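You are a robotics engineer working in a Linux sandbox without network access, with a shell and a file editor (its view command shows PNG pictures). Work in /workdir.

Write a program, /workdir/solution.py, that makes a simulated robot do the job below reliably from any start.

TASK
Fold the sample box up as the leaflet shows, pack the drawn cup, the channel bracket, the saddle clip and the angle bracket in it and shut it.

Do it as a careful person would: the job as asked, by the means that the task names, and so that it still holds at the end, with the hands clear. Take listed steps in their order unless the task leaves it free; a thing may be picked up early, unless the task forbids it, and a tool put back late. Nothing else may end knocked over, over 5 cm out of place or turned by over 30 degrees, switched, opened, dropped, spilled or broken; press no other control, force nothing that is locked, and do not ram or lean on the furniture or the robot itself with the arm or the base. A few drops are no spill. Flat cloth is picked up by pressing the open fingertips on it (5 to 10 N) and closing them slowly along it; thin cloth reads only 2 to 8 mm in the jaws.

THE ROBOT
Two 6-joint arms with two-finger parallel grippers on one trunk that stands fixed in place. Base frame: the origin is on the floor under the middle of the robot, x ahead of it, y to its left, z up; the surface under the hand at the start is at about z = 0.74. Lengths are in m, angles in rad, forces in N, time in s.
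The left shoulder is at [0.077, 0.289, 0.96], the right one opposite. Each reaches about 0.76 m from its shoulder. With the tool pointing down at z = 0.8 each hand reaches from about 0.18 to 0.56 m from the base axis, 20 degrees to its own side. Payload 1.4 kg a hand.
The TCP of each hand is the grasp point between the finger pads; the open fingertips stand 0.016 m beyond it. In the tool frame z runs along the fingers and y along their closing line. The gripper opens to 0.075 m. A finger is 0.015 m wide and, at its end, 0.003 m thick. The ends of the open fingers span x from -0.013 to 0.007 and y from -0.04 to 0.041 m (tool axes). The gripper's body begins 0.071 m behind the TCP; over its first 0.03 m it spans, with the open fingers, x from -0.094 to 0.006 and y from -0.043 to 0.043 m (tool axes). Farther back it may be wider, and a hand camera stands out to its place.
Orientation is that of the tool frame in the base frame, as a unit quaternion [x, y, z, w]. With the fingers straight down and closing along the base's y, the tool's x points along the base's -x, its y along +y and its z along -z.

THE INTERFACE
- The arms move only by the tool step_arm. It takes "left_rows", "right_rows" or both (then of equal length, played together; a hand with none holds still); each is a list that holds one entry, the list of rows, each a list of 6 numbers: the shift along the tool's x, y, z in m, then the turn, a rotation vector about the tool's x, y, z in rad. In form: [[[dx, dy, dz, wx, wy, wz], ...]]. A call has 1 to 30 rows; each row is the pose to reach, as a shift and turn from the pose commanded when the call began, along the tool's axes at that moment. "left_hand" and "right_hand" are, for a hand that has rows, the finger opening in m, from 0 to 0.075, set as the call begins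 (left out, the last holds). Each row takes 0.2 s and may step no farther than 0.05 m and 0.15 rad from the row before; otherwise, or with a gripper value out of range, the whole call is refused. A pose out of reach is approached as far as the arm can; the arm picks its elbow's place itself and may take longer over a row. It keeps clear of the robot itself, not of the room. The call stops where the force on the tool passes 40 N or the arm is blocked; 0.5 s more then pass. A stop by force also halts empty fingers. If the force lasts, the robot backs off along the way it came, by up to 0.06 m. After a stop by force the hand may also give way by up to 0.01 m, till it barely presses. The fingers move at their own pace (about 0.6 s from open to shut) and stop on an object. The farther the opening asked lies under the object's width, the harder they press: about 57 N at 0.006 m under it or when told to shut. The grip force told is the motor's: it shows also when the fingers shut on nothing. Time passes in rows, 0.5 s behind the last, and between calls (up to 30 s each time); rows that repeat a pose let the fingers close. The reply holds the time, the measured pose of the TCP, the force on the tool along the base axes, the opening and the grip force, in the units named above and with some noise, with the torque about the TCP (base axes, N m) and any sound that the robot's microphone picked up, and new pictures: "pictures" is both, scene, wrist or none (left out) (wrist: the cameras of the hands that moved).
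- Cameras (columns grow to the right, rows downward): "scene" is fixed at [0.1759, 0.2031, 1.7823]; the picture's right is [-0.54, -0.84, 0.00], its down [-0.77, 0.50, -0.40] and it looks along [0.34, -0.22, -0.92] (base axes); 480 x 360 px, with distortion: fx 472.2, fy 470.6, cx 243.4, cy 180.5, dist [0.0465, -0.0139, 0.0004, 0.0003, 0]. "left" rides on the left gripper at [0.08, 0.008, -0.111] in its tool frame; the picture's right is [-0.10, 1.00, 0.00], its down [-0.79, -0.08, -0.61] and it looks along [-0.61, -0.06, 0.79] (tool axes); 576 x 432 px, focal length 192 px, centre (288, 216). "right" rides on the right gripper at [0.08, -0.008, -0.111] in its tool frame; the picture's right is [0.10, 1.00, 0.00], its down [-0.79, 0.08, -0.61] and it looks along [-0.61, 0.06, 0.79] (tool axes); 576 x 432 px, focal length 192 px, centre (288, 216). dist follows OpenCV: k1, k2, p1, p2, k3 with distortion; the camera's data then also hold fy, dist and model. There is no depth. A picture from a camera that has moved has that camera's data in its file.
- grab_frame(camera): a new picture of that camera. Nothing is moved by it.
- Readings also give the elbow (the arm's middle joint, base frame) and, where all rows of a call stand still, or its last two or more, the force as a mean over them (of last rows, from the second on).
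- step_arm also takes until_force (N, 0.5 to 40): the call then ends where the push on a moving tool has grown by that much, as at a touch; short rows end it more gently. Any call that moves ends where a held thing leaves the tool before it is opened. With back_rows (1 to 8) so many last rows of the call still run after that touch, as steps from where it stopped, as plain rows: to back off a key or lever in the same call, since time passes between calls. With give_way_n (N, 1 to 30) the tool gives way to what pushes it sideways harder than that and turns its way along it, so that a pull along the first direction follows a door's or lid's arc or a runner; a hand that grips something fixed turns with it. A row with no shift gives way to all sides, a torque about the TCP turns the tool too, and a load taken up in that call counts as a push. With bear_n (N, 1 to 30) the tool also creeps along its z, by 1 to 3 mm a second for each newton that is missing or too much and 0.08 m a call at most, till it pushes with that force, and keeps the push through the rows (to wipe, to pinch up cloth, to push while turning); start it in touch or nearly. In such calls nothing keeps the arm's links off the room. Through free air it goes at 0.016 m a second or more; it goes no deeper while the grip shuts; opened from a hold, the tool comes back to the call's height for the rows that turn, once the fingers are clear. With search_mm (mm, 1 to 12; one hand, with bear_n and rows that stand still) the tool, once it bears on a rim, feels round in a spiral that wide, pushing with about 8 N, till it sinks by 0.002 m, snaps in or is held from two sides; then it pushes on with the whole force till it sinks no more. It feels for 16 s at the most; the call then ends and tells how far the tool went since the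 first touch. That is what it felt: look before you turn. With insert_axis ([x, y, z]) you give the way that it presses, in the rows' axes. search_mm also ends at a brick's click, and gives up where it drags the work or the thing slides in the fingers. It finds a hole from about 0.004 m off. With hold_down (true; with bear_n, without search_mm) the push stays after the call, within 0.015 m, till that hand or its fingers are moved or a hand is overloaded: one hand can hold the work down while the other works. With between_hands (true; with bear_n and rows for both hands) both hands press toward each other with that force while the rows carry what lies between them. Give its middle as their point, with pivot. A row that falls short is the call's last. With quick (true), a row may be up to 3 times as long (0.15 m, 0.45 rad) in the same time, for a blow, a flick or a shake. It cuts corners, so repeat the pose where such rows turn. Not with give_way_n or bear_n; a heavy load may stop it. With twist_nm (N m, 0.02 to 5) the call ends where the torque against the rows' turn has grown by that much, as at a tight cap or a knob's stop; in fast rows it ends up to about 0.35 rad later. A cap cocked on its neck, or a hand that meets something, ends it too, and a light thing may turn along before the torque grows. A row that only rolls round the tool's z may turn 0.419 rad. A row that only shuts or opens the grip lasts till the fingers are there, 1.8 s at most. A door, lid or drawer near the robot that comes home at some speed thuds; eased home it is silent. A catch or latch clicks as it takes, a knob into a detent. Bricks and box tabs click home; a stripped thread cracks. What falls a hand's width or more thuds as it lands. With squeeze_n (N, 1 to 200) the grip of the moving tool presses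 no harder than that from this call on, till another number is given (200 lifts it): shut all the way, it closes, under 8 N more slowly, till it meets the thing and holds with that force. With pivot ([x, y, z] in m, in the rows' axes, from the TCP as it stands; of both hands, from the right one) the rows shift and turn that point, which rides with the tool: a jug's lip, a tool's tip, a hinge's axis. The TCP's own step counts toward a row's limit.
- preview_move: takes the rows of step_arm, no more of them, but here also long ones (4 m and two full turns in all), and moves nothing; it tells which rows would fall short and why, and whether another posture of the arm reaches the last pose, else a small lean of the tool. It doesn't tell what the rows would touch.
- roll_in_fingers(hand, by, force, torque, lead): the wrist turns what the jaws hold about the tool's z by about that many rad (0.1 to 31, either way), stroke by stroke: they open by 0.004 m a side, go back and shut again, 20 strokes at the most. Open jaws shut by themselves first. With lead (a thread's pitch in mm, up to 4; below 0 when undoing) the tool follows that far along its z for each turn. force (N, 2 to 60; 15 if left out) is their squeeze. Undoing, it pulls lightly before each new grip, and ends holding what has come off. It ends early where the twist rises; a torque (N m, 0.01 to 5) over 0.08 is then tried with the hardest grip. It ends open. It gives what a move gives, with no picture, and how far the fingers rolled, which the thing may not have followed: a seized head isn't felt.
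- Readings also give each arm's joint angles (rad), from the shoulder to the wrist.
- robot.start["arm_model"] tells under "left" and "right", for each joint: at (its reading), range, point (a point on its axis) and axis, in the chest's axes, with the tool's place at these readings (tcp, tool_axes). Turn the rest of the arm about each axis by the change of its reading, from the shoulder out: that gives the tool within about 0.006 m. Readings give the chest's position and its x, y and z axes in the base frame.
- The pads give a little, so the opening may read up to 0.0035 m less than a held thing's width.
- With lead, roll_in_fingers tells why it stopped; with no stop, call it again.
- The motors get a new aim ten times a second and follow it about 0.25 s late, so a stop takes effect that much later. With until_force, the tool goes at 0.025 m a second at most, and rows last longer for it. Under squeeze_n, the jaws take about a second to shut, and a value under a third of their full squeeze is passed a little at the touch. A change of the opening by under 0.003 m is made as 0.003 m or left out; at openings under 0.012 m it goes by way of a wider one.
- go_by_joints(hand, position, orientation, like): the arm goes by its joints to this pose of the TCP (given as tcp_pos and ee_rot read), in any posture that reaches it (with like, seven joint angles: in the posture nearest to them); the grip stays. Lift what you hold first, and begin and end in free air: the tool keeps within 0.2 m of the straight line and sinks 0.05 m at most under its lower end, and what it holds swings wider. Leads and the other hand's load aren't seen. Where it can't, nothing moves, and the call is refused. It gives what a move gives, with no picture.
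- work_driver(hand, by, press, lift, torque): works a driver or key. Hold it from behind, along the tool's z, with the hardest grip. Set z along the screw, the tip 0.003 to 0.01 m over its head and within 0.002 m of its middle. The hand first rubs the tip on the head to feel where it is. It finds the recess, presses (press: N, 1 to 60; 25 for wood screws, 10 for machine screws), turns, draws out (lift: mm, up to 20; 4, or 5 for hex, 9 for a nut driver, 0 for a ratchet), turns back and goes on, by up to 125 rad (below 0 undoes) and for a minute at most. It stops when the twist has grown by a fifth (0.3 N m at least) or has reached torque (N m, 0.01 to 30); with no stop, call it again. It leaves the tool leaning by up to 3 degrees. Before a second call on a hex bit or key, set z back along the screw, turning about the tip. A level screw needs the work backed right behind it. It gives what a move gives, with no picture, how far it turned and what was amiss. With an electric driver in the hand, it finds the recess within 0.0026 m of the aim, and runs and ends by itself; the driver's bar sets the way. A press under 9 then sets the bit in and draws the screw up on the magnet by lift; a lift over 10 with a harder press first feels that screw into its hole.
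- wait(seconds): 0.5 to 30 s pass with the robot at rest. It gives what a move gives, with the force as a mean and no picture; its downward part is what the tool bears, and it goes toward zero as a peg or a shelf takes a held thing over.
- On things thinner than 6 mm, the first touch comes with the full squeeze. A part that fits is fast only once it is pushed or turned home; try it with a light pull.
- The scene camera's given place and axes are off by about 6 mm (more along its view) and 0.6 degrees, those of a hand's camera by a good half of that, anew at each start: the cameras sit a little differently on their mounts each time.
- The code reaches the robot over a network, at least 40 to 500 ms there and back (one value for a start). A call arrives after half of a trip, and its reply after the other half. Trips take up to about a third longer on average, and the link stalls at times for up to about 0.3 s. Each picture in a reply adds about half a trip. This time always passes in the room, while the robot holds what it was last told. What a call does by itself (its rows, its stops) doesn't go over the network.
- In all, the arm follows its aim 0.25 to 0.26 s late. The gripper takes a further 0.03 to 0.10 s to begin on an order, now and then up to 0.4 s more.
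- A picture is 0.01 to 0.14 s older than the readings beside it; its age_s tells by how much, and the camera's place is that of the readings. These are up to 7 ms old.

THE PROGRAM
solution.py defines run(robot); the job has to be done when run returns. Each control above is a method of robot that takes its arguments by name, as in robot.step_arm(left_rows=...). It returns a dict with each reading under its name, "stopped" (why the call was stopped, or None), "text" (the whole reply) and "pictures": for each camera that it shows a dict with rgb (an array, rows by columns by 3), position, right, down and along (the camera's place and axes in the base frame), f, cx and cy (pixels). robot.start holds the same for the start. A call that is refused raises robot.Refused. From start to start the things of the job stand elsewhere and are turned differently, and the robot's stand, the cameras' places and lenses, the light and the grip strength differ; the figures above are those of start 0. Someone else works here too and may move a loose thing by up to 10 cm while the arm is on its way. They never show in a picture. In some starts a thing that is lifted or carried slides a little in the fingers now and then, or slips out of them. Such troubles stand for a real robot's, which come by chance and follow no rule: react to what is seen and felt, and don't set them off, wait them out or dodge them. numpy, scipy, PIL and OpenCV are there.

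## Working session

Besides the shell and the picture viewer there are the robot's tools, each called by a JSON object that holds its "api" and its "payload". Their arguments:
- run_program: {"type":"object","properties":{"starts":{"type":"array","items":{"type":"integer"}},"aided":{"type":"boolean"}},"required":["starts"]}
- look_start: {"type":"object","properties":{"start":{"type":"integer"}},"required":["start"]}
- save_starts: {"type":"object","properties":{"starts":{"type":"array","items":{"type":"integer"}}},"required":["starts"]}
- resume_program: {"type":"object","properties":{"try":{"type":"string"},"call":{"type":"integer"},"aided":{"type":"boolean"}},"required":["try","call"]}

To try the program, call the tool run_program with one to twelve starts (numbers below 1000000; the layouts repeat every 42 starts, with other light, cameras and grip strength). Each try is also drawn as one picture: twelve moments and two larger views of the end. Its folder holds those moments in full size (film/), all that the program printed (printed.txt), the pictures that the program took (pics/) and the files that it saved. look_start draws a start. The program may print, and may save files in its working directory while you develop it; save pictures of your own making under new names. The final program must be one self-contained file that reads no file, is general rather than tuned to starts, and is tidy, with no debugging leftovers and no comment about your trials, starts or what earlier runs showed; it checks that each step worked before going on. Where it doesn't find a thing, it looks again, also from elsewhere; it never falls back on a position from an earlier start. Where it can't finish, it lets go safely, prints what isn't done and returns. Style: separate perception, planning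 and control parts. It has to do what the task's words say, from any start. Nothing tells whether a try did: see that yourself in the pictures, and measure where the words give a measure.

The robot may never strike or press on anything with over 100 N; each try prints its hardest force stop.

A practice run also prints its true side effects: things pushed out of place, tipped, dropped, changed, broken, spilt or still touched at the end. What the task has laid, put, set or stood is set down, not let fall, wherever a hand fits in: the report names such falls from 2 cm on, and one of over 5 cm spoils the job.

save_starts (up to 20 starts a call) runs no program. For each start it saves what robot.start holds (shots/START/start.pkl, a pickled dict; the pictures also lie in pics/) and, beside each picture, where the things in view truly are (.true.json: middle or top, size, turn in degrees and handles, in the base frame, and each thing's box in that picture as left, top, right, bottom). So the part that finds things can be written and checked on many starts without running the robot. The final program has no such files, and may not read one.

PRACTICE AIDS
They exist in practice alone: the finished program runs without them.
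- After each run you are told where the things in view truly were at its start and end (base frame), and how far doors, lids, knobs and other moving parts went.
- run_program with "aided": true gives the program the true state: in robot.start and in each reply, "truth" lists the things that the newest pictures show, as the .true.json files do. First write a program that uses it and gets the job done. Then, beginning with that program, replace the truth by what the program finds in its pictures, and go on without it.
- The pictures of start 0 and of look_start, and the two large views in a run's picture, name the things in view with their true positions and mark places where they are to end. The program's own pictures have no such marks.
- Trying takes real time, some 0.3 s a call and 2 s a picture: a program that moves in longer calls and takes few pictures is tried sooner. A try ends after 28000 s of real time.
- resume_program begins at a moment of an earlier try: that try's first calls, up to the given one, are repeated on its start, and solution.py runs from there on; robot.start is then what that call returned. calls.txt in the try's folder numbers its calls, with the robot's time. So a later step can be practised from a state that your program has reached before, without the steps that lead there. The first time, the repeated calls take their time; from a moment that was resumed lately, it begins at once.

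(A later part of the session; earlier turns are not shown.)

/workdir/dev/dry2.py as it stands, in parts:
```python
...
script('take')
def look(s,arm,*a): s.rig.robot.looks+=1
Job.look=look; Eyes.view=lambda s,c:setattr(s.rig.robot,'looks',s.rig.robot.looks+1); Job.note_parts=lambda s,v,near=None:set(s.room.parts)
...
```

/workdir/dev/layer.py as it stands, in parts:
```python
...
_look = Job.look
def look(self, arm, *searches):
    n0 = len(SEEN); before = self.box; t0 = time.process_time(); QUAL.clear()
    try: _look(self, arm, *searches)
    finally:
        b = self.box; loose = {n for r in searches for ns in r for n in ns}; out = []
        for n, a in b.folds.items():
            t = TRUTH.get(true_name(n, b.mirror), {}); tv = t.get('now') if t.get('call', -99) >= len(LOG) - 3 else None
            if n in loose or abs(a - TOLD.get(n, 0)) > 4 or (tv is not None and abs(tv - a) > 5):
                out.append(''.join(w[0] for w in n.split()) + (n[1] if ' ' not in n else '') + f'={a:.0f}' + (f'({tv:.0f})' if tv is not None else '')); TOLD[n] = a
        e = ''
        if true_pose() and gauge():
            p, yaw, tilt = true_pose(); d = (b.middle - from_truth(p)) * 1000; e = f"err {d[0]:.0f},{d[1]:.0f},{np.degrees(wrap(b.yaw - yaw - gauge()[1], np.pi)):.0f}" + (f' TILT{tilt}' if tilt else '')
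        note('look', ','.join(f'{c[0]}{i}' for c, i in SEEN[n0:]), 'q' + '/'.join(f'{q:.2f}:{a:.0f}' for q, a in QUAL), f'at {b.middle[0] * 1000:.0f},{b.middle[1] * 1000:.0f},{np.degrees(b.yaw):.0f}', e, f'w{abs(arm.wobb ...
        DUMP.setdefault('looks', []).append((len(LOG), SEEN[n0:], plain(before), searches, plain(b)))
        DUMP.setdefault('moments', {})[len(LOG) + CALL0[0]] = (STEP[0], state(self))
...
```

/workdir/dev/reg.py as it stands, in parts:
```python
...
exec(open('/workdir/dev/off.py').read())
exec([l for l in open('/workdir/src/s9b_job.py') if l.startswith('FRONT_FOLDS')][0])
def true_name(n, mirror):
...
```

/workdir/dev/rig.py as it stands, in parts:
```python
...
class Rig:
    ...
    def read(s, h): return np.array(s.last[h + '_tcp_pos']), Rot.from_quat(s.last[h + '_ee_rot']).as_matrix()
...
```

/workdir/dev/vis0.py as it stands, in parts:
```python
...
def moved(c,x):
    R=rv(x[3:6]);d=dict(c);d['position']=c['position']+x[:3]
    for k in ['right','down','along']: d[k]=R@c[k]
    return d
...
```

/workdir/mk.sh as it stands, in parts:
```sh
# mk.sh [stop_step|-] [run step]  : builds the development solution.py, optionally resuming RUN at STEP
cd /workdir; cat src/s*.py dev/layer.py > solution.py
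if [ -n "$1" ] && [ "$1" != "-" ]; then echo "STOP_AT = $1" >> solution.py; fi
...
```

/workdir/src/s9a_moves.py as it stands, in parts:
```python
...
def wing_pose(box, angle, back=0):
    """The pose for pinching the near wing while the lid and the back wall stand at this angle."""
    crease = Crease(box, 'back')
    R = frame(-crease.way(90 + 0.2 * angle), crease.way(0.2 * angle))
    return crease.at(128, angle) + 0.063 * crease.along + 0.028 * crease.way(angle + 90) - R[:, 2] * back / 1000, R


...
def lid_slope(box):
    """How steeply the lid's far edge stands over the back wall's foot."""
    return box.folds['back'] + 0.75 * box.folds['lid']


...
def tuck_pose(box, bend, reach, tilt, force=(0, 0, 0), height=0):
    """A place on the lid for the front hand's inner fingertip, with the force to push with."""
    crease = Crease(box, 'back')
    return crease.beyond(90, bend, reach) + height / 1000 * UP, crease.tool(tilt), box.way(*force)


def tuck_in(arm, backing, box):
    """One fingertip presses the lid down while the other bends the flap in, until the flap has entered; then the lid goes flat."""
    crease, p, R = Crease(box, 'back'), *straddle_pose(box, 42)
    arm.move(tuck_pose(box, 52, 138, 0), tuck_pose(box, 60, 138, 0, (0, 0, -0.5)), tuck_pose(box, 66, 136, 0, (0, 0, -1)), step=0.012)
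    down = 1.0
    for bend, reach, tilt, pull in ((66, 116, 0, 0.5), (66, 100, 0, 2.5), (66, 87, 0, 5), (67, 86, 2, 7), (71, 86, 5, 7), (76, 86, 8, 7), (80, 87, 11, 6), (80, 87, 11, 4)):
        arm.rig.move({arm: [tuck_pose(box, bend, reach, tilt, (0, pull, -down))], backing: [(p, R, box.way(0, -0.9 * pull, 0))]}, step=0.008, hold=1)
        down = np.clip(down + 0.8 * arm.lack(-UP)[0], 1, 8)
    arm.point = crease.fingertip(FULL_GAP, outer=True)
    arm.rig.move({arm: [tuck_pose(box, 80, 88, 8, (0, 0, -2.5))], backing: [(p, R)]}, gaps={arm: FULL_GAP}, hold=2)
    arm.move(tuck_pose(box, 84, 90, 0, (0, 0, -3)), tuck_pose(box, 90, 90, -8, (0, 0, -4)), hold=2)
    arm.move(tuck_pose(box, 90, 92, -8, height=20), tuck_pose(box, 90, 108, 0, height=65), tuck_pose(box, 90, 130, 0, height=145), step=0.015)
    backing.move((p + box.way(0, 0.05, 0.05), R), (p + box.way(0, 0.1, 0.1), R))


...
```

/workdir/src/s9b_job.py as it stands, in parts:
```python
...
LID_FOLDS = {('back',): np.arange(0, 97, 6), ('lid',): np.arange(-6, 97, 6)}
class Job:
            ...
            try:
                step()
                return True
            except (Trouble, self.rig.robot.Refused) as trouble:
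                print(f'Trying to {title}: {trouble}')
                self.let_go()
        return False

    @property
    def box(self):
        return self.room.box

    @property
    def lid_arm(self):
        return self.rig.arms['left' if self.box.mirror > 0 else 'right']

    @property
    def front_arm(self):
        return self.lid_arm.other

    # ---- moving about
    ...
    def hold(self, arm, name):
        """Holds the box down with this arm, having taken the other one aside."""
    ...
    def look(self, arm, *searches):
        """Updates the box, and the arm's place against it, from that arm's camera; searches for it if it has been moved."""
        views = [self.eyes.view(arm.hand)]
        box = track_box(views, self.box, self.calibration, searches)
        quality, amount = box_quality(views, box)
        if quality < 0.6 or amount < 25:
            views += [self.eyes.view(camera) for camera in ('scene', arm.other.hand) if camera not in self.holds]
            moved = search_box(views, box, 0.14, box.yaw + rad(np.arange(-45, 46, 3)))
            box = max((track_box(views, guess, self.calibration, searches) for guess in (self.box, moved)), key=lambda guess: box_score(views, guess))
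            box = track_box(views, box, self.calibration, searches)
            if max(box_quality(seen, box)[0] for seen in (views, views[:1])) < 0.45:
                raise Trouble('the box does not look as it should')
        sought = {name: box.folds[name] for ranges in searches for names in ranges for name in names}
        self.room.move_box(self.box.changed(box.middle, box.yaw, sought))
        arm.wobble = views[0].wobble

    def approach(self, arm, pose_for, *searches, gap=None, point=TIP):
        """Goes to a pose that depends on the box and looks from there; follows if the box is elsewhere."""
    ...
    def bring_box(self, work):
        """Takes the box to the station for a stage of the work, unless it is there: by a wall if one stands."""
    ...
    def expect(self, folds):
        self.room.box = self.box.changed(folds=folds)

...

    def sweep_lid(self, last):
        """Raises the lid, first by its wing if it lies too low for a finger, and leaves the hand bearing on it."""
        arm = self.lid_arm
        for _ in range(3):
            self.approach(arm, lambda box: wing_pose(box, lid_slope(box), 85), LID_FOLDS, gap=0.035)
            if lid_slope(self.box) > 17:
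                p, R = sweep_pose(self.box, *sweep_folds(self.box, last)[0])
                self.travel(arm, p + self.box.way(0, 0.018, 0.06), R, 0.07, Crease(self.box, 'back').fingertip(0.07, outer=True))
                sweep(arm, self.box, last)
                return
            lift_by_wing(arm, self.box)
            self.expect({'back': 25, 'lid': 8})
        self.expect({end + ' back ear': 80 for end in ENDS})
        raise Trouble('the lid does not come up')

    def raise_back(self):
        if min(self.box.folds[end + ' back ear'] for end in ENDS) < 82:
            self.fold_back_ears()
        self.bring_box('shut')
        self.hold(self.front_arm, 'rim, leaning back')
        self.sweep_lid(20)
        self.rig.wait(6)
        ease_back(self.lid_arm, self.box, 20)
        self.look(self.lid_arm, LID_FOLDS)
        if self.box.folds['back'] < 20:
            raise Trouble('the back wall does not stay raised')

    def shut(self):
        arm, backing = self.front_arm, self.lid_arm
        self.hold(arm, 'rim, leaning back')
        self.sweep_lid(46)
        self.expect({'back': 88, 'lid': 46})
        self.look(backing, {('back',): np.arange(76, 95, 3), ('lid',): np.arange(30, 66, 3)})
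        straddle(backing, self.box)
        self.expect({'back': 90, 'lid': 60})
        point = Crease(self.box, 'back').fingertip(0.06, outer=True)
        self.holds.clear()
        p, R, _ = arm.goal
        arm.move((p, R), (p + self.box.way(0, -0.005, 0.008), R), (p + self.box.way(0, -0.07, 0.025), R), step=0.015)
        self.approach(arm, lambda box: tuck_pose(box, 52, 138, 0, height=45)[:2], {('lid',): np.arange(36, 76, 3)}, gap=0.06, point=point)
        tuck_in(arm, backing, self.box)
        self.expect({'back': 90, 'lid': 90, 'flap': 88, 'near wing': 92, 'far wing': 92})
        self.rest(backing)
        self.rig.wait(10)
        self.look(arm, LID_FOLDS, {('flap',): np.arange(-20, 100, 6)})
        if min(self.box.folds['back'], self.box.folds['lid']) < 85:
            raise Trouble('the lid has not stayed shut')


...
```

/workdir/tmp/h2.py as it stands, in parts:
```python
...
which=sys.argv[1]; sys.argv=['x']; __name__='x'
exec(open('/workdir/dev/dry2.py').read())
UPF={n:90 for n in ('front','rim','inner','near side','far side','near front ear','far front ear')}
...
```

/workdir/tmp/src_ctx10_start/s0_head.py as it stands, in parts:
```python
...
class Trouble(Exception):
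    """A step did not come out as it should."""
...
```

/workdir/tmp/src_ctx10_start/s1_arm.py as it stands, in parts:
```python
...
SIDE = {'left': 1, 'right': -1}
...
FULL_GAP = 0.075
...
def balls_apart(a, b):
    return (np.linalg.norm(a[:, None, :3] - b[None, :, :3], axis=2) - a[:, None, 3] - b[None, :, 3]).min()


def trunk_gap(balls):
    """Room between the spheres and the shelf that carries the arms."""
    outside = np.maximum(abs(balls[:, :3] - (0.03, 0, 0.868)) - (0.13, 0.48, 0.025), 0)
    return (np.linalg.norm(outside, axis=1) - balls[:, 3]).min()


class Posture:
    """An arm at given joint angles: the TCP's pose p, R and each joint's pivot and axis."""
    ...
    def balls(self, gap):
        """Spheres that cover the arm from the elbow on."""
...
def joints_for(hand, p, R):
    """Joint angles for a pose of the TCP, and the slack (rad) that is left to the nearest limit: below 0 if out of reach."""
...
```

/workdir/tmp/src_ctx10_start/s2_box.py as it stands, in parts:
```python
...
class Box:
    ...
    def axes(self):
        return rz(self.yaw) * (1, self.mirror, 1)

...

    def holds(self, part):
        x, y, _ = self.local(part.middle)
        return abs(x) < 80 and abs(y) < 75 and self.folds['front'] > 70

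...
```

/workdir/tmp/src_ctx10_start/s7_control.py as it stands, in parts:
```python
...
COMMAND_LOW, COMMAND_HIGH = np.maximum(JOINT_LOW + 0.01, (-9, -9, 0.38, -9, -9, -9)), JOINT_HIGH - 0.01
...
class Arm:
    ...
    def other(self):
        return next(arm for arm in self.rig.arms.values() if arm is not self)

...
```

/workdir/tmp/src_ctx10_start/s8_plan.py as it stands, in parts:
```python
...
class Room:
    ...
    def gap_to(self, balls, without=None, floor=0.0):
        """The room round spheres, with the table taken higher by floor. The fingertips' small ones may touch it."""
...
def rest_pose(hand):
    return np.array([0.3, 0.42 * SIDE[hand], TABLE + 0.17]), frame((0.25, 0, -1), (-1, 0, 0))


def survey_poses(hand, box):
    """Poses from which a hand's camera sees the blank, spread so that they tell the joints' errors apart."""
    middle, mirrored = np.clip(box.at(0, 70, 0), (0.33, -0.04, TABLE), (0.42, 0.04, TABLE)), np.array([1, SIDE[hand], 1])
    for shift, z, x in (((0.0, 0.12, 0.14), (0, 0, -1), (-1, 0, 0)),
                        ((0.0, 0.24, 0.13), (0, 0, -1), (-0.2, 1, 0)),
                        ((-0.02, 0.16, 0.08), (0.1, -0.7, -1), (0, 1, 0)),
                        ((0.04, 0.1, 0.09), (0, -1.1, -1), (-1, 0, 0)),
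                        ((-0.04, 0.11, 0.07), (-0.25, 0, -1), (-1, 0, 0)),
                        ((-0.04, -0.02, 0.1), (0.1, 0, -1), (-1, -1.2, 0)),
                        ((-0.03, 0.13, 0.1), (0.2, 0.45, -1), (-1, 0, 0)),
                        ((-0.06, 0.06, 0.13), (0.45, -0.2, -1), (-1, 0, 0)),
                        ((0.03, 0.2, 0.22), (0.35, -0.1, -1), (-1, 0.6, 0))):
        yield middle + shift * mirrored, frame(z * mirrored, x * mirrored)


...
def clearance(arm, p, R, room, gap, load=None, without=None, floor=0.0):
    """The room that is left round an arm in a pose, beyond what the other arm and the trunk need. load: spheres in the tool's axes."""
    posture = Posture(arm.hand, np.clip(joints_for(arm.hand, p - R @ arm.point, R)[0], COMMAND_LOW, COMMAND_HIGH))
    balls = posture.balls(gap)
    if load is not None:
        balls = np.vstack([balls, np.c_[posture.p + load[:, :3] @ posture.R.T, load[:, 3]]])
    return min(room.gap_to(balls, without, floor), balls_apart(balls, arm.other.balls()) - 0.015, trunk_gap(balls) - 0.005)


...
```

```bash
cd /workdir; python3 - <<'E'
def sub(f,a,b):
    s=open(f).read(); assert s.count(a)==1,(f,a,s.count(a)); open(f,'w').write(s.replace(a,b))
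M='src/s9a_moves.py'; J='src/s9b_job.py'
sub(M,"tuck_pose(box, 90, 90, -8, (0, 0, -4)), hold=2)","tuck_pose(box, 90, 90, -8, (0, 0, -6)), hold=3)")
sub(J,"""        self.look(arm, LID_FOLDS, {('flap',): np.arange(-20, 100, 6)})
        if min(self.box.folds['back'], self.box.folds['lid']) < 85:
            raise Trouble('the lid has not stayed shut')
""","""        if self.look(arm) < 0.88:
            self.look(arm, LID_FOLDS, {('flap',): np.arange(-20, 100, 6)})
        if not self.box.is_shut:
            raise Trouble('the lid has not stayed shut')
""")
sub(J,"""        self.hold(arm, 'rim, leaning back')
        self.sweep_lid(46)
""","""        if lid_slope(self.box) < 75:
            self.bring_box('shut')
        self.hold(arm, 'rim, leaning back')
        self.look_at_lid()
        if self.box.is_shut:
            return
        self.sweep_lid(46)
""")
sub(J,'''    def sweep_lid(self, last):''','''    def look_at_lid(self):
        self.approach(self.lid_arm, lambda box: wing_pose(box, min(lid_slope(box), 70), 85), LID_FOLDS, gap=0.035)

    def sweep_lid(self, last):''')
sub(J,'''            self.approach(arm, lambda box: wing_pose(box, lid_slope(box), 85), LID_FOLDS, gap=0.035)
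            if lid_slope(self.box) > 17:''','''            if lid_slope(self.box) > 15:''')
sub(J,'''            self.expect({'back': 25, 'lid': 8})
''','''            self.expect({'back': 22, 'lid': 2})
            self.look_at_lid()
''')
sub(J,'''        self.sweep_lid(20)
''','''        self.look_at_lid()
        self.sweep_lid(20)
''')
sub(J,'''        arm.wobble = views[0].wobble
''','''        arm.wobble = views[0].wobble
        return quality
''')
sub(J,'''searches for it if it has been moved."""''','''searches for it if it has been moved.

        Gives the share of the outline that was seen where it was expected.
        """''')
sub('src/s2_box.py','''    def holds(self, part):''','''    @property
    def is_shut(self):
        return min(self.folds['back'], self.folds['lid']) > 85

    def holds(self, part):''')
sub('dev/layer.py',"    try: _look(self, arm, *searches)\n","    try: return _look(self, arm, *searches)\n")
sub('dev/dry2.py',"def look(s,arm,*a): s.rig.robot.looks+=1","def look(s,arm,*a): s.rig.robot.looks+=1; return 1")
E
python3 dev/dry2.py 10 0 3; sh mk.sh
```

```text
0 edge 0.25 t1071 calls 527 looks 65 cpu 45 char0/0 sadl0/0 angl45/0 drar0/0 char0/0 sadl0/0 sadl0/0 angl0/0
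     parts::travel slack -0.029; wall::travel room -0.003; flap::travel room -0.003; parts::travel room -0.002; lid::tuck_in arms 0.024
3 edge 0.19 t1040 calls 507 looks 61 cpu 47 char0/0 sadl12/0 drar0/0 char0/0 sadl0/0 sadl0/0 angl0/0
     wall::travel room -0.003; flap::travel room -0.003; parts::travel room -0.002; lid::tuck_in arms 0.024
```

```bash
cd /workdir; python3 - <<'E'
def sub(f,a,b):
    s=open(f).read(); assert s.count(a)==1,(f,a,s.count(a)); open(f,'w').write(s.replace(a,b))
P='src/s8_plan.py'; J='src/s9b_job.py'
sub(P,'''def survey_poses(''','''def balls_at(hand, p, R, gap):
    """Spheres that cover an arm whose TCP is at p, or as near to it as the joints allow."""
    return Posture(hand, np.clip(joints_for(hand, p, R)[0], COMMAND_LOW, COMMAND_HIGH))


def survey_poses(''') if 0 else None
sub(P,'''    """The room that is left round an arm in a pose, beyond what the other arm and the trunk need. load: spheres in the tool's axes."""
''','''    """The room that is left round an arm in a pose, beyond what the other arm and the trunk need. load: spheres in the tool's axes.

    When a part is to be handled (without), the other arm is taken to be at rest by then.
    """
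''')
sub(P,'''    return min(room.gap_to(balls, without, floor), balls_apart(balls, arm.other.balls()) - 0.015, trunk_gap(balls) - 0.005)''',
'''    other = RESTING[arm.other.hand] if without else arm.other.balls()
    return min(room.gap_to(balls, without, floor), balls_apart(balls, other) - 0.015, trunk_gap(balls) - 0.005)''')
sub(P,'''def survey_poses(''','''RESTING = {hand: Posture(hand, joints_for(hand, *rest_pose(hand))[0]).balls(FULL_GAP) for hand in SIDE}


def survey_poses(''')
E
python3 dev/dry2.py 10 0 ; sh mk.sh
```

```text
0 edge 0.25 t1056 calls 516 looks 63 cpu 37 char0/0 sadl0/0 angl45/0 drar0/0 char0/0 sadl0/0 angl0/0
     parts::travel slack -0.029; wall::travel room -0.003; flap::travel room -0.003; parts::travel room -0.002; lid::tuck_in arms 0.024
```

{"api": "run_program", "payload": {"starts": [0,1,2,3,4,5,6,8,13,16,21,26], "aided": true}}

```text
start 0: the program ran to its end; ended at 1695 s after 893 calls; force stops 0; side effects: none; picture: runs/062_start0/film.png
truly, at the start (base frame, m): sample box middle [0.474, -0.088, 0.741], turned 23.0 degrees; drawn cup middle [0.479, -0.415, 0.749], turned -137.0 degrees; sample box inside top [0.474, -0.086, 0.743], turned 23.0 degrees; channel bracket middle [0.3, -0.337, 0.749], turned 178.0 degrees; saddle clip middle [0.436, 0.286, 0.749], turned -151.0 degrees; angle bracket middle [0.644, 0.26, 0.749], turned -145.0 degrees; sample box left lid wing middle [0.297, 0.068, 0.741], turned to 0.0 degrees (shut 90.0, open 0.0); sample box lid middle [0.392, 0.105, 0.741], turned to 0.0 degrees (shut 90.0, open 0.0); sample box lid flap middle [0.354, 0.195, 0.741], turned to 0.0 degrees (shut 90.0, open 0.0); sample box left back ear middle [0.329, -0.033, 0.741], turned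 to 0.0 degrees (shut 90.0, open 0.0); sample box back wall middle [0.432, 0.011, 0.741], turned to -0.0 degrees (shut 90.0, open 0.0); sample box left side middle [0.371, -0.132, 0.741], turned to 0.0 degrees (shut 90.0, open 0.0); sample box right lid wing middle [0.484, 0.148, 0.741], turned to 0.0 degrees (shut 90.0, open 0.0); sample box left front ear middle [0.413, -0.23, 0.741], turned to -0.0 degrees (shut 90.0, open 0.0); sample box right back ear middle [0.535, 0.055, 0.741], turned to 0.0 degrees (shut 90.0, open 0.0); sample box front wall middle [0.516, -0.186, 0.741], turned to -0.0 degrees (shut 90.0, open 0.0)
truly, at the end (base frame, m): sample box middle [0.387, -0.025, 0.741], turned -1.0 degrees; channel bracket middle [0.355, -0.05, 0.752], turned 148.0 degrees; sample box wall top middle [0.386, -0.104, 0.792], turned to 93.3 degrees (shut 90.0, open 0.0); sample box front wall middle [0.386, -0.107, 0.767], turned to 89.5 degrees (shut 90.0, open 0.0); sample box inner wall middle [0.386, -0.1, 0.767], turned to 85.9 degrees (shut 90.0, open 0.0); sample box lid flap middle [0.386, -0.095, 0.766], turned to 85.5 degrees (shut 90.0, open 0.0); sample box left back ear middle [0.33, 0.054, 0.767], turned to 90.0 degrees (shut 90.0, open 0.0); sample box back wall middle [0.388, 0.058, 0.767], turned to 87.7 degrees (shut 90.0, open 0.0); sample box left side middle [0.3, -0.024, 0.767], turned to 89.7 degrees (shut 90.0, open 0.0); sample box left lid wing middle [0.305, -0.02, 0.77], turned to 90.4 degrees (shut 90.0, open 0.0); sample box lid middle [0.387, -0.018, 0.79], turned to 94.2 degrees (shut 90.0, open 0.0)
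truly, parts that move: sample box left lid wing turns from 90 (shut) to 0 (open) degrees: 0 at the start, 0 to 165.9 on the way, 90.4 at the end; sample box lid turns from 90 (shut) to 0 (open) degrees: 0 at the start, -1.5 to 94.2 on the way, 94.2 at the end; sample box lid flap turns from 90 (shut) to 0 (open) degrees: 0 at the start, 0 to 112 on the way, 85.5 at the end; sample box left back ear turns from 90 (shut) to 0 (open) degrees: 0 at the start, -20.4 to 161.6 on the way, 90 at the end; sample box back wall turns from 90 (shut) to 0 (open) degrees: -0 at the start, -0.6 to 90.6 on the way, 87.7 at the end; sample box left side turns from 90 (shut) to 0 (open) degrees: 0 at the start, 0 to 143.7 on the way, 89.7 at the end; sample box right lid wing turns from 90 (shut) to 0 (open) degrees: 0 at the start, 0 to 171.6 on the way, 98 at the end; sample box left front ear turns from 90 (shut) to 0 (open) degrees: -0 at the start, -20.4 to 151.3 on the way, 89.6 at the end
Trying to roll and lock the front wall: the inner wall does not go down
Trying to fold the wings and the flap: stopped in row 19 (left hand): the arm was blocked (hand on something outside); the commanded pose is now the measured one
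The box is folded, packed and shut.

start 1: the program ran to its end; ended at 1610 s after 813 calls; force stops 0; side effects: none; picture: runs/062_start1/film.png
truly, at the start (base frame, m): sample box middle [0.376, -0.045, 0.741], turned 19.0 degrees; drawn cup middle [0.338, -0.408, 0.749], turned -27.0 degrees; sample box inside top [0.375, -0.043, 0.743], turned 19.0 degrees; channel bracket middle [0.311, -0.281, 0.749], turned 162.0 degrees; saddle clip middle [0.591, 0.391, 0.749], turned -37.0 degrees; angle bracket middle [0.369, 0.363, 0.749], turned -59.0 degrees; sample box left front ear middle [0.306, -0.183, 0.741], turned to -0.0 degrees (shut 90.0, open 0.0); sample box left side middle [0.27, -0.082, 0.741], turned to 0.0 degrees (shut 90.0, open 0.0); sample box front wall middle [0.412, -0.146, 0.741], turned to -0.0 degrees (shut 90.0, open 0.0); sample box lid middle [0.306, 0.153, 0.741], turned to 0.0 degrees (shut 90.0, open 0.0); sample box wall top middle [0.421, -0.173, 0.741], turned to -0.0 degrees (shut 90.0, open 0.0); sample box back wall middle [0.34, 0.057, 0.741], turned to -0.0 degrees (shut 90.0, open 0.0); sample box inner wall middle [0.431, -0.2, 0.741], turned to -0.0 degrees (shut 90.0, open 0.0); sample box left lid wing middle [0.209, 0.122, 0.741], turned to 0.0 degrees (shut 90.0, open 0.0); sample box right lid wing middle [0.401, 0.19, 0.741], turned to 0.0 degrees (shut 90.0, open 0.0); sample box lid flap middle [0.274, 0.245, 0.741], turned to 0.0 degrees (shut 90.0, open 0.0)
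truly, at the end (base frame, m): sample box middle [0.384, -0.02, 0.741], turned 0.0 degrees; channel bracket middle [0.35, -0.041, 0.752], turned 149.0 degrees; sample box wall top middle [0.384, -0.098, 0.792], turned to 93.8 degrees (shut 90.0, open 0.0); sample box front wall middle [0.384, -0.101, 0.767], turned to 89.5 degrees (shut 90.0, open 0.0); sample box inner wall middle [0.384, -0.094, 0.767], turned to 85.4 degrees (shut 90.0, open 0.0); sample box lid flap middle [0.384, -0.09, 0.767], turned to 85.6 degrees (shut 90.0, open 0.0); sample box left back ear middle [0.325, 0.058, 0.767], turned to 90.0 degrees (shut 90.0, open 0.0); sample box back wall middle [0.383, 0.063, 0.767], turned to 87.7 degrees (shut 90.0, open 0.0); sample box left side middle [0.297, -0.02, 0.767], turned to 89.7 degrees (shut 90.0, open 0.0); sample box left lid wing middle [0.302, -0.016, 0.77], turned to 90.4 degrees (shut 90.0, open 0.0); sample box lid middle [0.384, -0.013, 0.79], turned to 94.1 degrees (shut 90.0, open 0.0)
truly, parts that move: sample box left front ear turns from 90 (shut) to 0 (open) degrees: -0 at the start, -12.6 to 152 on the way, 89.6 at the end; sample box left side turns from 90 (shut) to 0 (open) degrees: 0 at the start, 0 to 140.6 on the way, 89.7 at the end; sample box front wall turns from 90 (shut) to 0 (open) degrees: -0 at the start, -0.1 to 90.6 on the way, 89.5 at the end; sample box lid turns from 90 (shut) to 0 (open) degrees: 0 at the start, -5.8 to 94.1 on the way, 94.1 at the end; sample box wall top turns from 90 (shut) to 0 (open) degrees: -0 at the start, -0.2 to 98.7 on the way, 93.8 at the end; sample box back wall turns from 90 (shut) to 0 (open) degrees: -0 at the start, -2.9 to 90.6 on the way, 87.7 at the end; sample box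 inner wall turns from 90 (shut) to 0 (open) degrees: -0 at the start, -1.5 to 110.3 on the way, 85.4 at the end; sample box left lid wing turns from 90 (shut) to 0 (open) degrees: 0 at the start, 0 to 168 on the way, 90.4 at the end
Trying to fold up the sides: stopped in row 19 (right hand): the arm was blocked; the commanded pose is now the measured one
Trying to fold the wings and the flap: stopped in row 19 (left hand): the arm was blocked (hand on something outside); the commanded pose is now the measured one
Trying to raise the back wall: the box does not look as it should
The box is folded, packed and shut.

start 2: the program ran to its end; ended at 1608 s after 842 calls; force stops 0; side effects: sample box on the floor; picture: runs/062_start2/film.png
truly, at the start (base frame, m): sample box middle [0.429, 0.057, 0.741], turned -13.0 degrees; drawn cup middle [0.417, -0.284, 0.749], turned 143.0 degrees; sample box inside top [0.429, 0.059, 0.743], turned -13.0 degrees; channel bracket middle [0.587, -0.12, 0.749], turned -112.0 degrees; saddle clip middle [0.307, 0.404, 0.749], turned 146.0 degrees; angle bracket middle [0.569, 0.498, 0.749], turned 109.0 degrees; sample box left back ear middle [0.344, 0.187, 0.741], turned to 0.0 degrees (shut 90.0, open 0.0); sample box left lid wing middle [0.379, 0.288, 0.741], turned to 0.0 degrees (shut 90.0, open 0.0); sample box left front ear middle [0.295, -0.021, 0.741], turned to -0.0 degrees (shut 90.0, open 0.0); sample box left side middle [0.32, 0.083, 0.741], turned to 0.0 degrees (shut 90.0, open 0.0); sample box back wall middle [0.454, 0.162, 0.741], turned to -0.0 degrees (shut 90.0, open 0.0); sample box lid middle [0.477, 0.261, 0.741], turned to 0.0 degrees (shut 90.0, open 0.0); sample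 box inner wall middle [0.391, -0.103, 0.741], turned to -0.0 degrees (shut 90.0, open 0.0); sample box wall top middle [0.398, -0.075, 0.741], turned to -0.0 degrees (shut 90.0, open 0.0); sample box front wall middle [0.404, -0.047, 0.741], turned to -0.0 degrees (shut 90.0, open 0.0); sample box lid flap middle [0.499, 0.356, 0.741], turned to 0.0 degrees (shut 90.0, open 0.0)
truly, at the end (base frame, m): sample box middle [0.244, -0.587, 0.089], turned -57.0 degrees; drawn cup middle [0.426, -0.044, 0.749], turned -86.0 degrees; channel bracket middle [0.356, -0.042, 0.749], turned -58.0 degrees; saddle clip middle [0.423, 0.026, 0.749], turned -49.0 degrees; angle bracket middle [0.355, 0.023, 0.749], turned 35.0 degrees
truly, parts that move: sample box left back ear turns from 90 (shut) to 0 (open) degrees: 0 at the start, -8.6 to 161 on the way, 93.4 at the end; sample box left lid wing turns from 90 (shut) to 0 (open) degrees: 0 at the start, 0 to 170.5 on the way, 90.6 at the end; sample box left front ear turns from 90 (shut) to 0 (open) degrees: -0 at the start, -8.6 to 150.8 on the way, 89.6 at the end; sample box left side turns from 90 (shut) to 0 (open) degrees: 0 at the start, 0 to 138.7 on the way, 89.1 at the end; sample box back wall turns from 90 (shut) to 0 (open) degrees: -0 at the start, -1.1 to 43.4 on the way, 35.8 at the end; sample box lid turns from 90 (shut) to 0 (open) degrees: 0 at the start, -1.5 to 19.5 on the way, 4.8 at the end; sample box inner wall turns from 90 (shut) to 0 (open) degrees: -0 at the start, -0.2 to 110.3 on the way, 90.8 at the end; sample box wall top turns from 90 (shut) to 0 (open) degrees: -0 at the start, -0.4 to 98.3 on the way, 88.4 at the end
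Trying to fold up the sides: stopped in row 19 (right hand): the arm was blocked; the commanded pose is now the measured one
Trying to fold the wings and the flap: stopped in row 19 (left hand): the arm was blocked (hand on something outside); the commanded pose is now the measured one
Trying to shut the lid: the box does not look as it should
Trying to shut the lid: the box does not look as it should

start 3: the program ran to its end; ended at 1696 s after 939 calls; force stops 0; side effects: none; picture: runs/062_start3/film.png
truly, at the start (base frame, m): sample box middle [0.355, -0.083, 0.741], turned 11.0 degrees; drawn cup middle [0.515, -0.343, 0.749], turned 175.0 degrees; sample box inside top [0.355, -0.082, 0.743], turned 11.0 degrees; channel bracket middle [0.251, -0.311, 0.749], turned 7.0 degrees; saddle clip middle [0.541, 0.164, 0.749], turned 59.0 degrees; angle bracket middle [0.289, 0.432, 0.749], turned 38.0 degrees; sample box inner wall middle [0.387, -0.245, 0.741], turned to -0.0 degrees (shut 90.0, open 0.0); sample box wall top middle [0.382, -0.217, 0.741], turned to -0.0 degrees (shut 90.0, open 0.0); sample box front wall middle [0.376, -0.189, 0.741], turned to -0.0 degrees (shut 90.0, open 0.0); sample box left front ear middle [0.266, -0.211, 0.741], turned to -0.0 degrees (shut 90.0, open 0.0); sample box right front ear middle [0.486, -0.167, 0.741], turned to -0.0 degrees (shut 90.0, open 0.0); sample box left side middle [0.245, -0.105, 0.741], turned to 0.0 degrees (shut 90.0, open 0.0); sample box left lid wing middle [0.214, 0.105, 0.741], turned to 0.0 degrees (shut 90.0, open 0.0); sample box lid middle [0.314, 0.122, 0.741], turned to 0.0 degrees (shut 90.0, open 0.0); sample box left back ear middle [0.224, -0.001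, 0.741], turned to 0.0 degrees (shut 90.0, open 0.0); sample box right side middle [0.465, -0.061, 0.741], turned to 0.0 degrees (shut 90.0, open 0.0)
truly, at the end (base frame, m): sample box middle [0.388, -0.021, 0.741], turned 2.0 degrees; drawn cup middle [0.425, -0.036, 0.752], turned -50.0 degrees; sample box inside top [0.388, -0.019, 0.743], turned 2.0 degrees; channel bracket middle [0.355, -0.042, 0.752], turned 129.0 degrees; saddle clip middle [0.421, 0.023, 0.752], turned 1.0 degrees; angle bracket middle [0.349, 0.021, 0.752], turned 36.0 degrees; sample box lid flap middle [0.377, 0.246, 0.834], turned to 64.4 degrees (shut 90.0, open 0.0); sample box left lid wing middle [0.299, 0.17, 0.796], turned to 91.5 degrees (shut 90.0, open 0.0); sample box lid middle [0.38, 0.179, 0.777], turned to 28.0 degrees (shut 90.0, open 0.0); sample box right lid wing middle [0.462, 0.176, 0.796], turned to 91.7 degrees (shut 90.0, open 0.0); sample box wall top middle [0.391, -0.099, 0.792], turned to 92.7 degrees (shut 90.0, open 0.0); sample box front wall middle [0.391, -0.103, 0.767], turned to 89.5 degrees (shut 90.0, open 0.0); sample box inner wall middle [0.391, -0.096, 0.767], turned to 86.5 degrees (shut 90.0, open 0.0); sample box back wall middle [0.384, 0.086, 0.741], turned to -0.0 degrees (shut 90.0, open 0.0); sample box left back ear middle [0.327, 0.053, 0.767], turned to 94.4 degrees (shut 90.0, open 0.0); sample box left side middle [0.301, -0.024, 0.767], turned to 89.6 degrees (shut 90.0, open 0.0)
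truly, parts that move: sample box inner wall turns from 90 (shut) to 0 (open) degrees: -0 at the start, -0.6 to 108.5 on the way, 86.5 at the end; sample box wall top turns from 90 (shut) to 0 (open) degrees: -0 at the start, -0.2 to 98 on the way, 92.7 at the end; sample box front wall turns from 90 (shut) to 0 (open) degrees: -0 at the start, -0.2 to 91 on the way, 89.5 at the end; sample box left front ear turns from 90 (shut) to 0 (open) degrees: -0 at the start, -18.5 to 151.8 on the way, 89.6 at the end; sample box right front ear turns from 90 (shut) to 0 (open) degrees: -0 at the start, -24.5 to 151.4 on the way, 89.6 at the end; sample box left side turns from 90 (shut) to 0 (open) degrees: 0 at the start, 0 to 142.9 on the way, 89.6 at the end; sample box left lid wing turns from 90 (shut) to 0 (open) degrees: 0 at the start, 0 to 166.9 on the way, 91.5 at the end; sample box lid turns from 90 (shut) to 0 (open) degrees: 0 at the start, -0.8 to 93.8 on the way, 28 at the end
Trying to fold up the sides: stopped in row 19 (right hand): the arm was blocked; the commanded pose is now the measured one
Trying to roll and lock the front wall: the finger slips off the edge of the card
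Trying to fold the wings and the flap: stopped in row 19 (left hand): the arm was blocked (hand on something outside); the commanded pose is now the measured one
Trying to shut the lid: the lid has not stayed shut
Trying to shut the lid: the lid has not stayed shut

start 4: the program ran to its end; ended at 802 s after 417 calls; force stops 0; side effects: none; picture: runs/062_start4/film.png
truly, at the start (base frame, m): sample box middle [0.488, -0.12, 0.741], turned -2.0 degrees; drawn cup middle [0.499, -0.363, 0.749], turned -177.0 degrees; sample box inside top [0.488, -0.118, 0.743], turned -2.0 degrees; channel bracket middle [0.309, -0.272, 0.749], turned -98.0 degrees; saddle clip middle [0.516, 0.275, 0.749], turned -124.0 degrees; angle bracket middle [0.361, 0.212, 0.749], turned 74.0 degrees; sample box left lid wing middle [0.395, 0.097, 0.741], turned to 0.0 degrees (shut 90.0, open 0.0); sample box left back ear middle [0.38, -0.008, 0.741], turned to 0.0 degrees (shut 90.0, open 0.0); sample box left front ear middle [0.371, -0.222, 0.741], turned to -0.0 degrees (shut 90.0, open 0.0); sample box left side middle [0.375, -0.115, 0.741], turned to 0.0 degrees (shut 90.0, open 0.0); sample box lid middle [0.496, 0.09, 0.741], turned to 0.0 degrees (shut 90.0, open 0.0); sample box lid flap middle [0.5, 0.187, 0.741], turned to 0.0 degrees (shut 90.0, open 0.0); sample box back wall middle [0.492, -0.012, 0.741], turned to -0.0 degrees (shut 90.0, open 0.0); sample box front wall middle [0.483, -0.227, 0.741], turned to -0.0 degrees (shut 90.0, open 0.0); sample box wall top middle [0.482, -0.256, 0.741], turned to -0.0 degrees (shut 90.0, open 0.0); sample box inner wall middle [0.481, -0.284, 0.741], turned to -0.0 degrees (shut 90.0, open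 0.0)
truly, at the end (base frame, m): sample box middle [0.375, -0.039, 0.741], turned 1.0 degrees; drawn cup middle [0.499, -0.363, 0.749], turned -177.0 degrees; sample box inside top [0.375, -0.037, 0.743], turned 1.0 degrees; channel bracket middle [0.343, -0.406, 0.749], turned -98.0 degrees; saddle clip middle [0.463, 0.39, 0.749], turned -125.0 degrees; sample box lid flap middle [0.367, 0.268, 0.742], turned to 0.1 degrees (shut 90.0, open 0.0); sample box inner wall middle [0.379, -0.203, 0.742], turned to -1.0 degrees (shut 90.0, open 0.0); sample box wall top middle [0.378, -0.175, 0.742], turned to 1.1 degrees (shut 90.0, open 0.0); sample box left lid wing middle [0.268, 0.171, 0.742], turned to 0.2 degrees (shut 90.0, open 0.0); sample box left front ear middle [0.317, -0.119, 0.769], turned to 88.3 degrees (shut 90.0, open 0.0); sample box front wall middle [0.377, -0.146, 0.741], turned to -0.0 degrees (shut 90.0, open 0.0); sample box lid middle [0.369, 0.17, 0.741], turned to -0.0 degrees (shut 90.0, open 0.0); sample box right front ear middle [0.435, -0.116, 0.769], turned to 88.6 degrees (shut 90.0, open 0.0); sample box right lid wing middle [0.471, 0.176, 0.742], turned to 0.3 degrees (shut 90.0, open 0.0); sample box left back ear middle [0.279, 0.065, 0.767], turned to -10.0 degrees (shut 90.0, open 0.0); sample box left side middle [0.286, -0.041, 0.767], turned to 85.9 degrees (shut 90.0, open 0.0)
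truly, parts that move: sample box left lid wing turns from 90 (shut) to 0 (open) degrees: 0 at the start, 0 to 0.3 on the way, 0.2 at the end; sample box left back ear turns from 90 (shut) to 0 (open) degrees: 0 at the start, -25.9 to 0.3 on the way, -10 at the end; sample box left front ear turns from 90 (shut) to 0 (open) degrees: -0 at the start, -26 to 151.3 on the way, 88.3 at the end; sample box left side turns from 90 (shut) to 0 (open) degrees: 0 at the start, 0 to 145.7 on the way, 85.9 at the end; sample box lid turns from 90 (shut) to 0 (open) degrees: 0 at the start, -0.4 to 0.1 on the way, -0 at the end; sample box lid flap turns from 90 (shut) to 0 (open) degrees: 0 at the start, 0 to 0.2 on the way, 0.1 at the end; sample box back wall turns from 90 (shut) to 0 (open) degrees: -0 at the start, -0.6 to 0.4 on the way, 0 at the end; sample box front wall turns from 90 (shut) to 0 (open) degrees: -0 at the start, -0.2 to 0.3 on the way, -0 at the end
Trying to fold up the sides: stopped in row 19 (right hand): the arm was blocked; the commanded pose is now the measured one
Trying to roll and lock the front wall: the finger slips off the edge of the card
Trying to roll and lock the front wall: the finger slips off the edge of the card

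start 5: the program ran to its end; ended at 433 s after 190 calls; force stops 0; side effects: none; picture: runs/062_start5/film.png
truly, at the start (base frame, m): sample box middle [0.493, 0.017, 0.741], turned 22.0 degrees; drawn cup middle [0.411, -0.24, 0.749], turned 23.0 degrees; sample box inside top [0.493, 0.018, 0.743], turned 22.0 degrees; channel bracket middle [0.323, -0.149, 0.749], turned 93.0 degrees; saddle clip middle [0.591, 0.312, 0.749], turned 106.0 degrees; angle bracket middle [0.422, 0.409, 0.749], turned 14.0 degrees; sample box left side middle [0.389, -0.025, 0.741], turned to 0.0 degrees (shut 90.0, open 0.0); sample box left back ear middle [0.349, 0.074, 0.741], turned to 0.0 degrees (shut 90.0, open 0.0); sample box left front ear middle [0.43, -0.125, 0.741], turned to -0.0 degrees (shut 90.0, open 0.0); sample box lid flap middle [0.378, 0.301, 0.741], turned to 0.0 degrees (shut 90.0, open 0.0); sample box left lid wing middle [0.319, 0.176, 0.741], turned to 0.0 degrees (shut 90.0, open 0.0); sample box back wall middle [0.453, 0.116, 0.741], turned to -0.0 degrees (shut 90.0, open 0.0); sample box front wall middle [0.533, -0.083, 0.741], turned to -0.0 degrees (shut 90.0, open 0.0); sample box wall top middle [0.544, -0.109, 0.741], turned to -0.0 degrees (shut 90.0, open 0.0); sample box inner wall middle [0.555, -0.136, 0.741], turned to -0.0 degrees (shut 90.0, open 0.0); sample box lid middle [0.415, 0.211, 0.741], turned to 0.0 degrees (shut 90.0, open 0.0)
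truly, at the end (base frame, m): sample box middle [0.385, -0.048, 0.741], turned 0.0 degrees; drawn cup middle [0.462, -0.418, 0.749], turned 23.0 degrees; sample box inside top [0.385, -0.046, 0.743], turned 0.0 degrees; channel bracket middle [0.358, -0.416, 0.749], turned 92.0 degrees; saddle clip middle [0.339, 0.48, 0.749], turned 106.0 degrees; angle bracket middle [0.422, 0.409, 0.749], turned 14.0 degrees; sample box lid flap middle [0.385, 0.259, 0.742], turned to 0.2 degrees (shut 90.0, open 0.0); sample box inner wall middle [0.386, -0.212, 0.742], turned to 0.1 degrees (shut 90.0, open 0.0); sample box wall top middle [0.386, -0.184, 0.742], turned to -0.1 degrees (shut 90.0, open 0.0); sample box left lid wing middle [0.283, 0.165, 0.742], turned to 0.2 degrees (shut 90.0, open 0.0); sample box left front ear middle [0.274, -0.155, 0.742], turned to 0.1 degrees (shut 90.0, open 0.0); sample box lid middle [0.385, 0.162, 0.741], turned to -0.0 degrees (shut 90.0, open 0.0); sample box front wall middle [0.386, -0.155, 0.742], turned to 0.1 degrees (shut 90.0, open 0.0); sample box right lid wing middle [0.486, 0.165, 0.742], turned to 0.3 degrees (shut 90.0, open 0.0); sample box right front ear middle [0.497, -0.155, 0.748], turned to 0.1 degrees (shut 90.0, open 0.0); sample box left back ear middle [0.273, 0.059, 0.742], turned to 0.3 degrees (shut 90.0, open 0.0)
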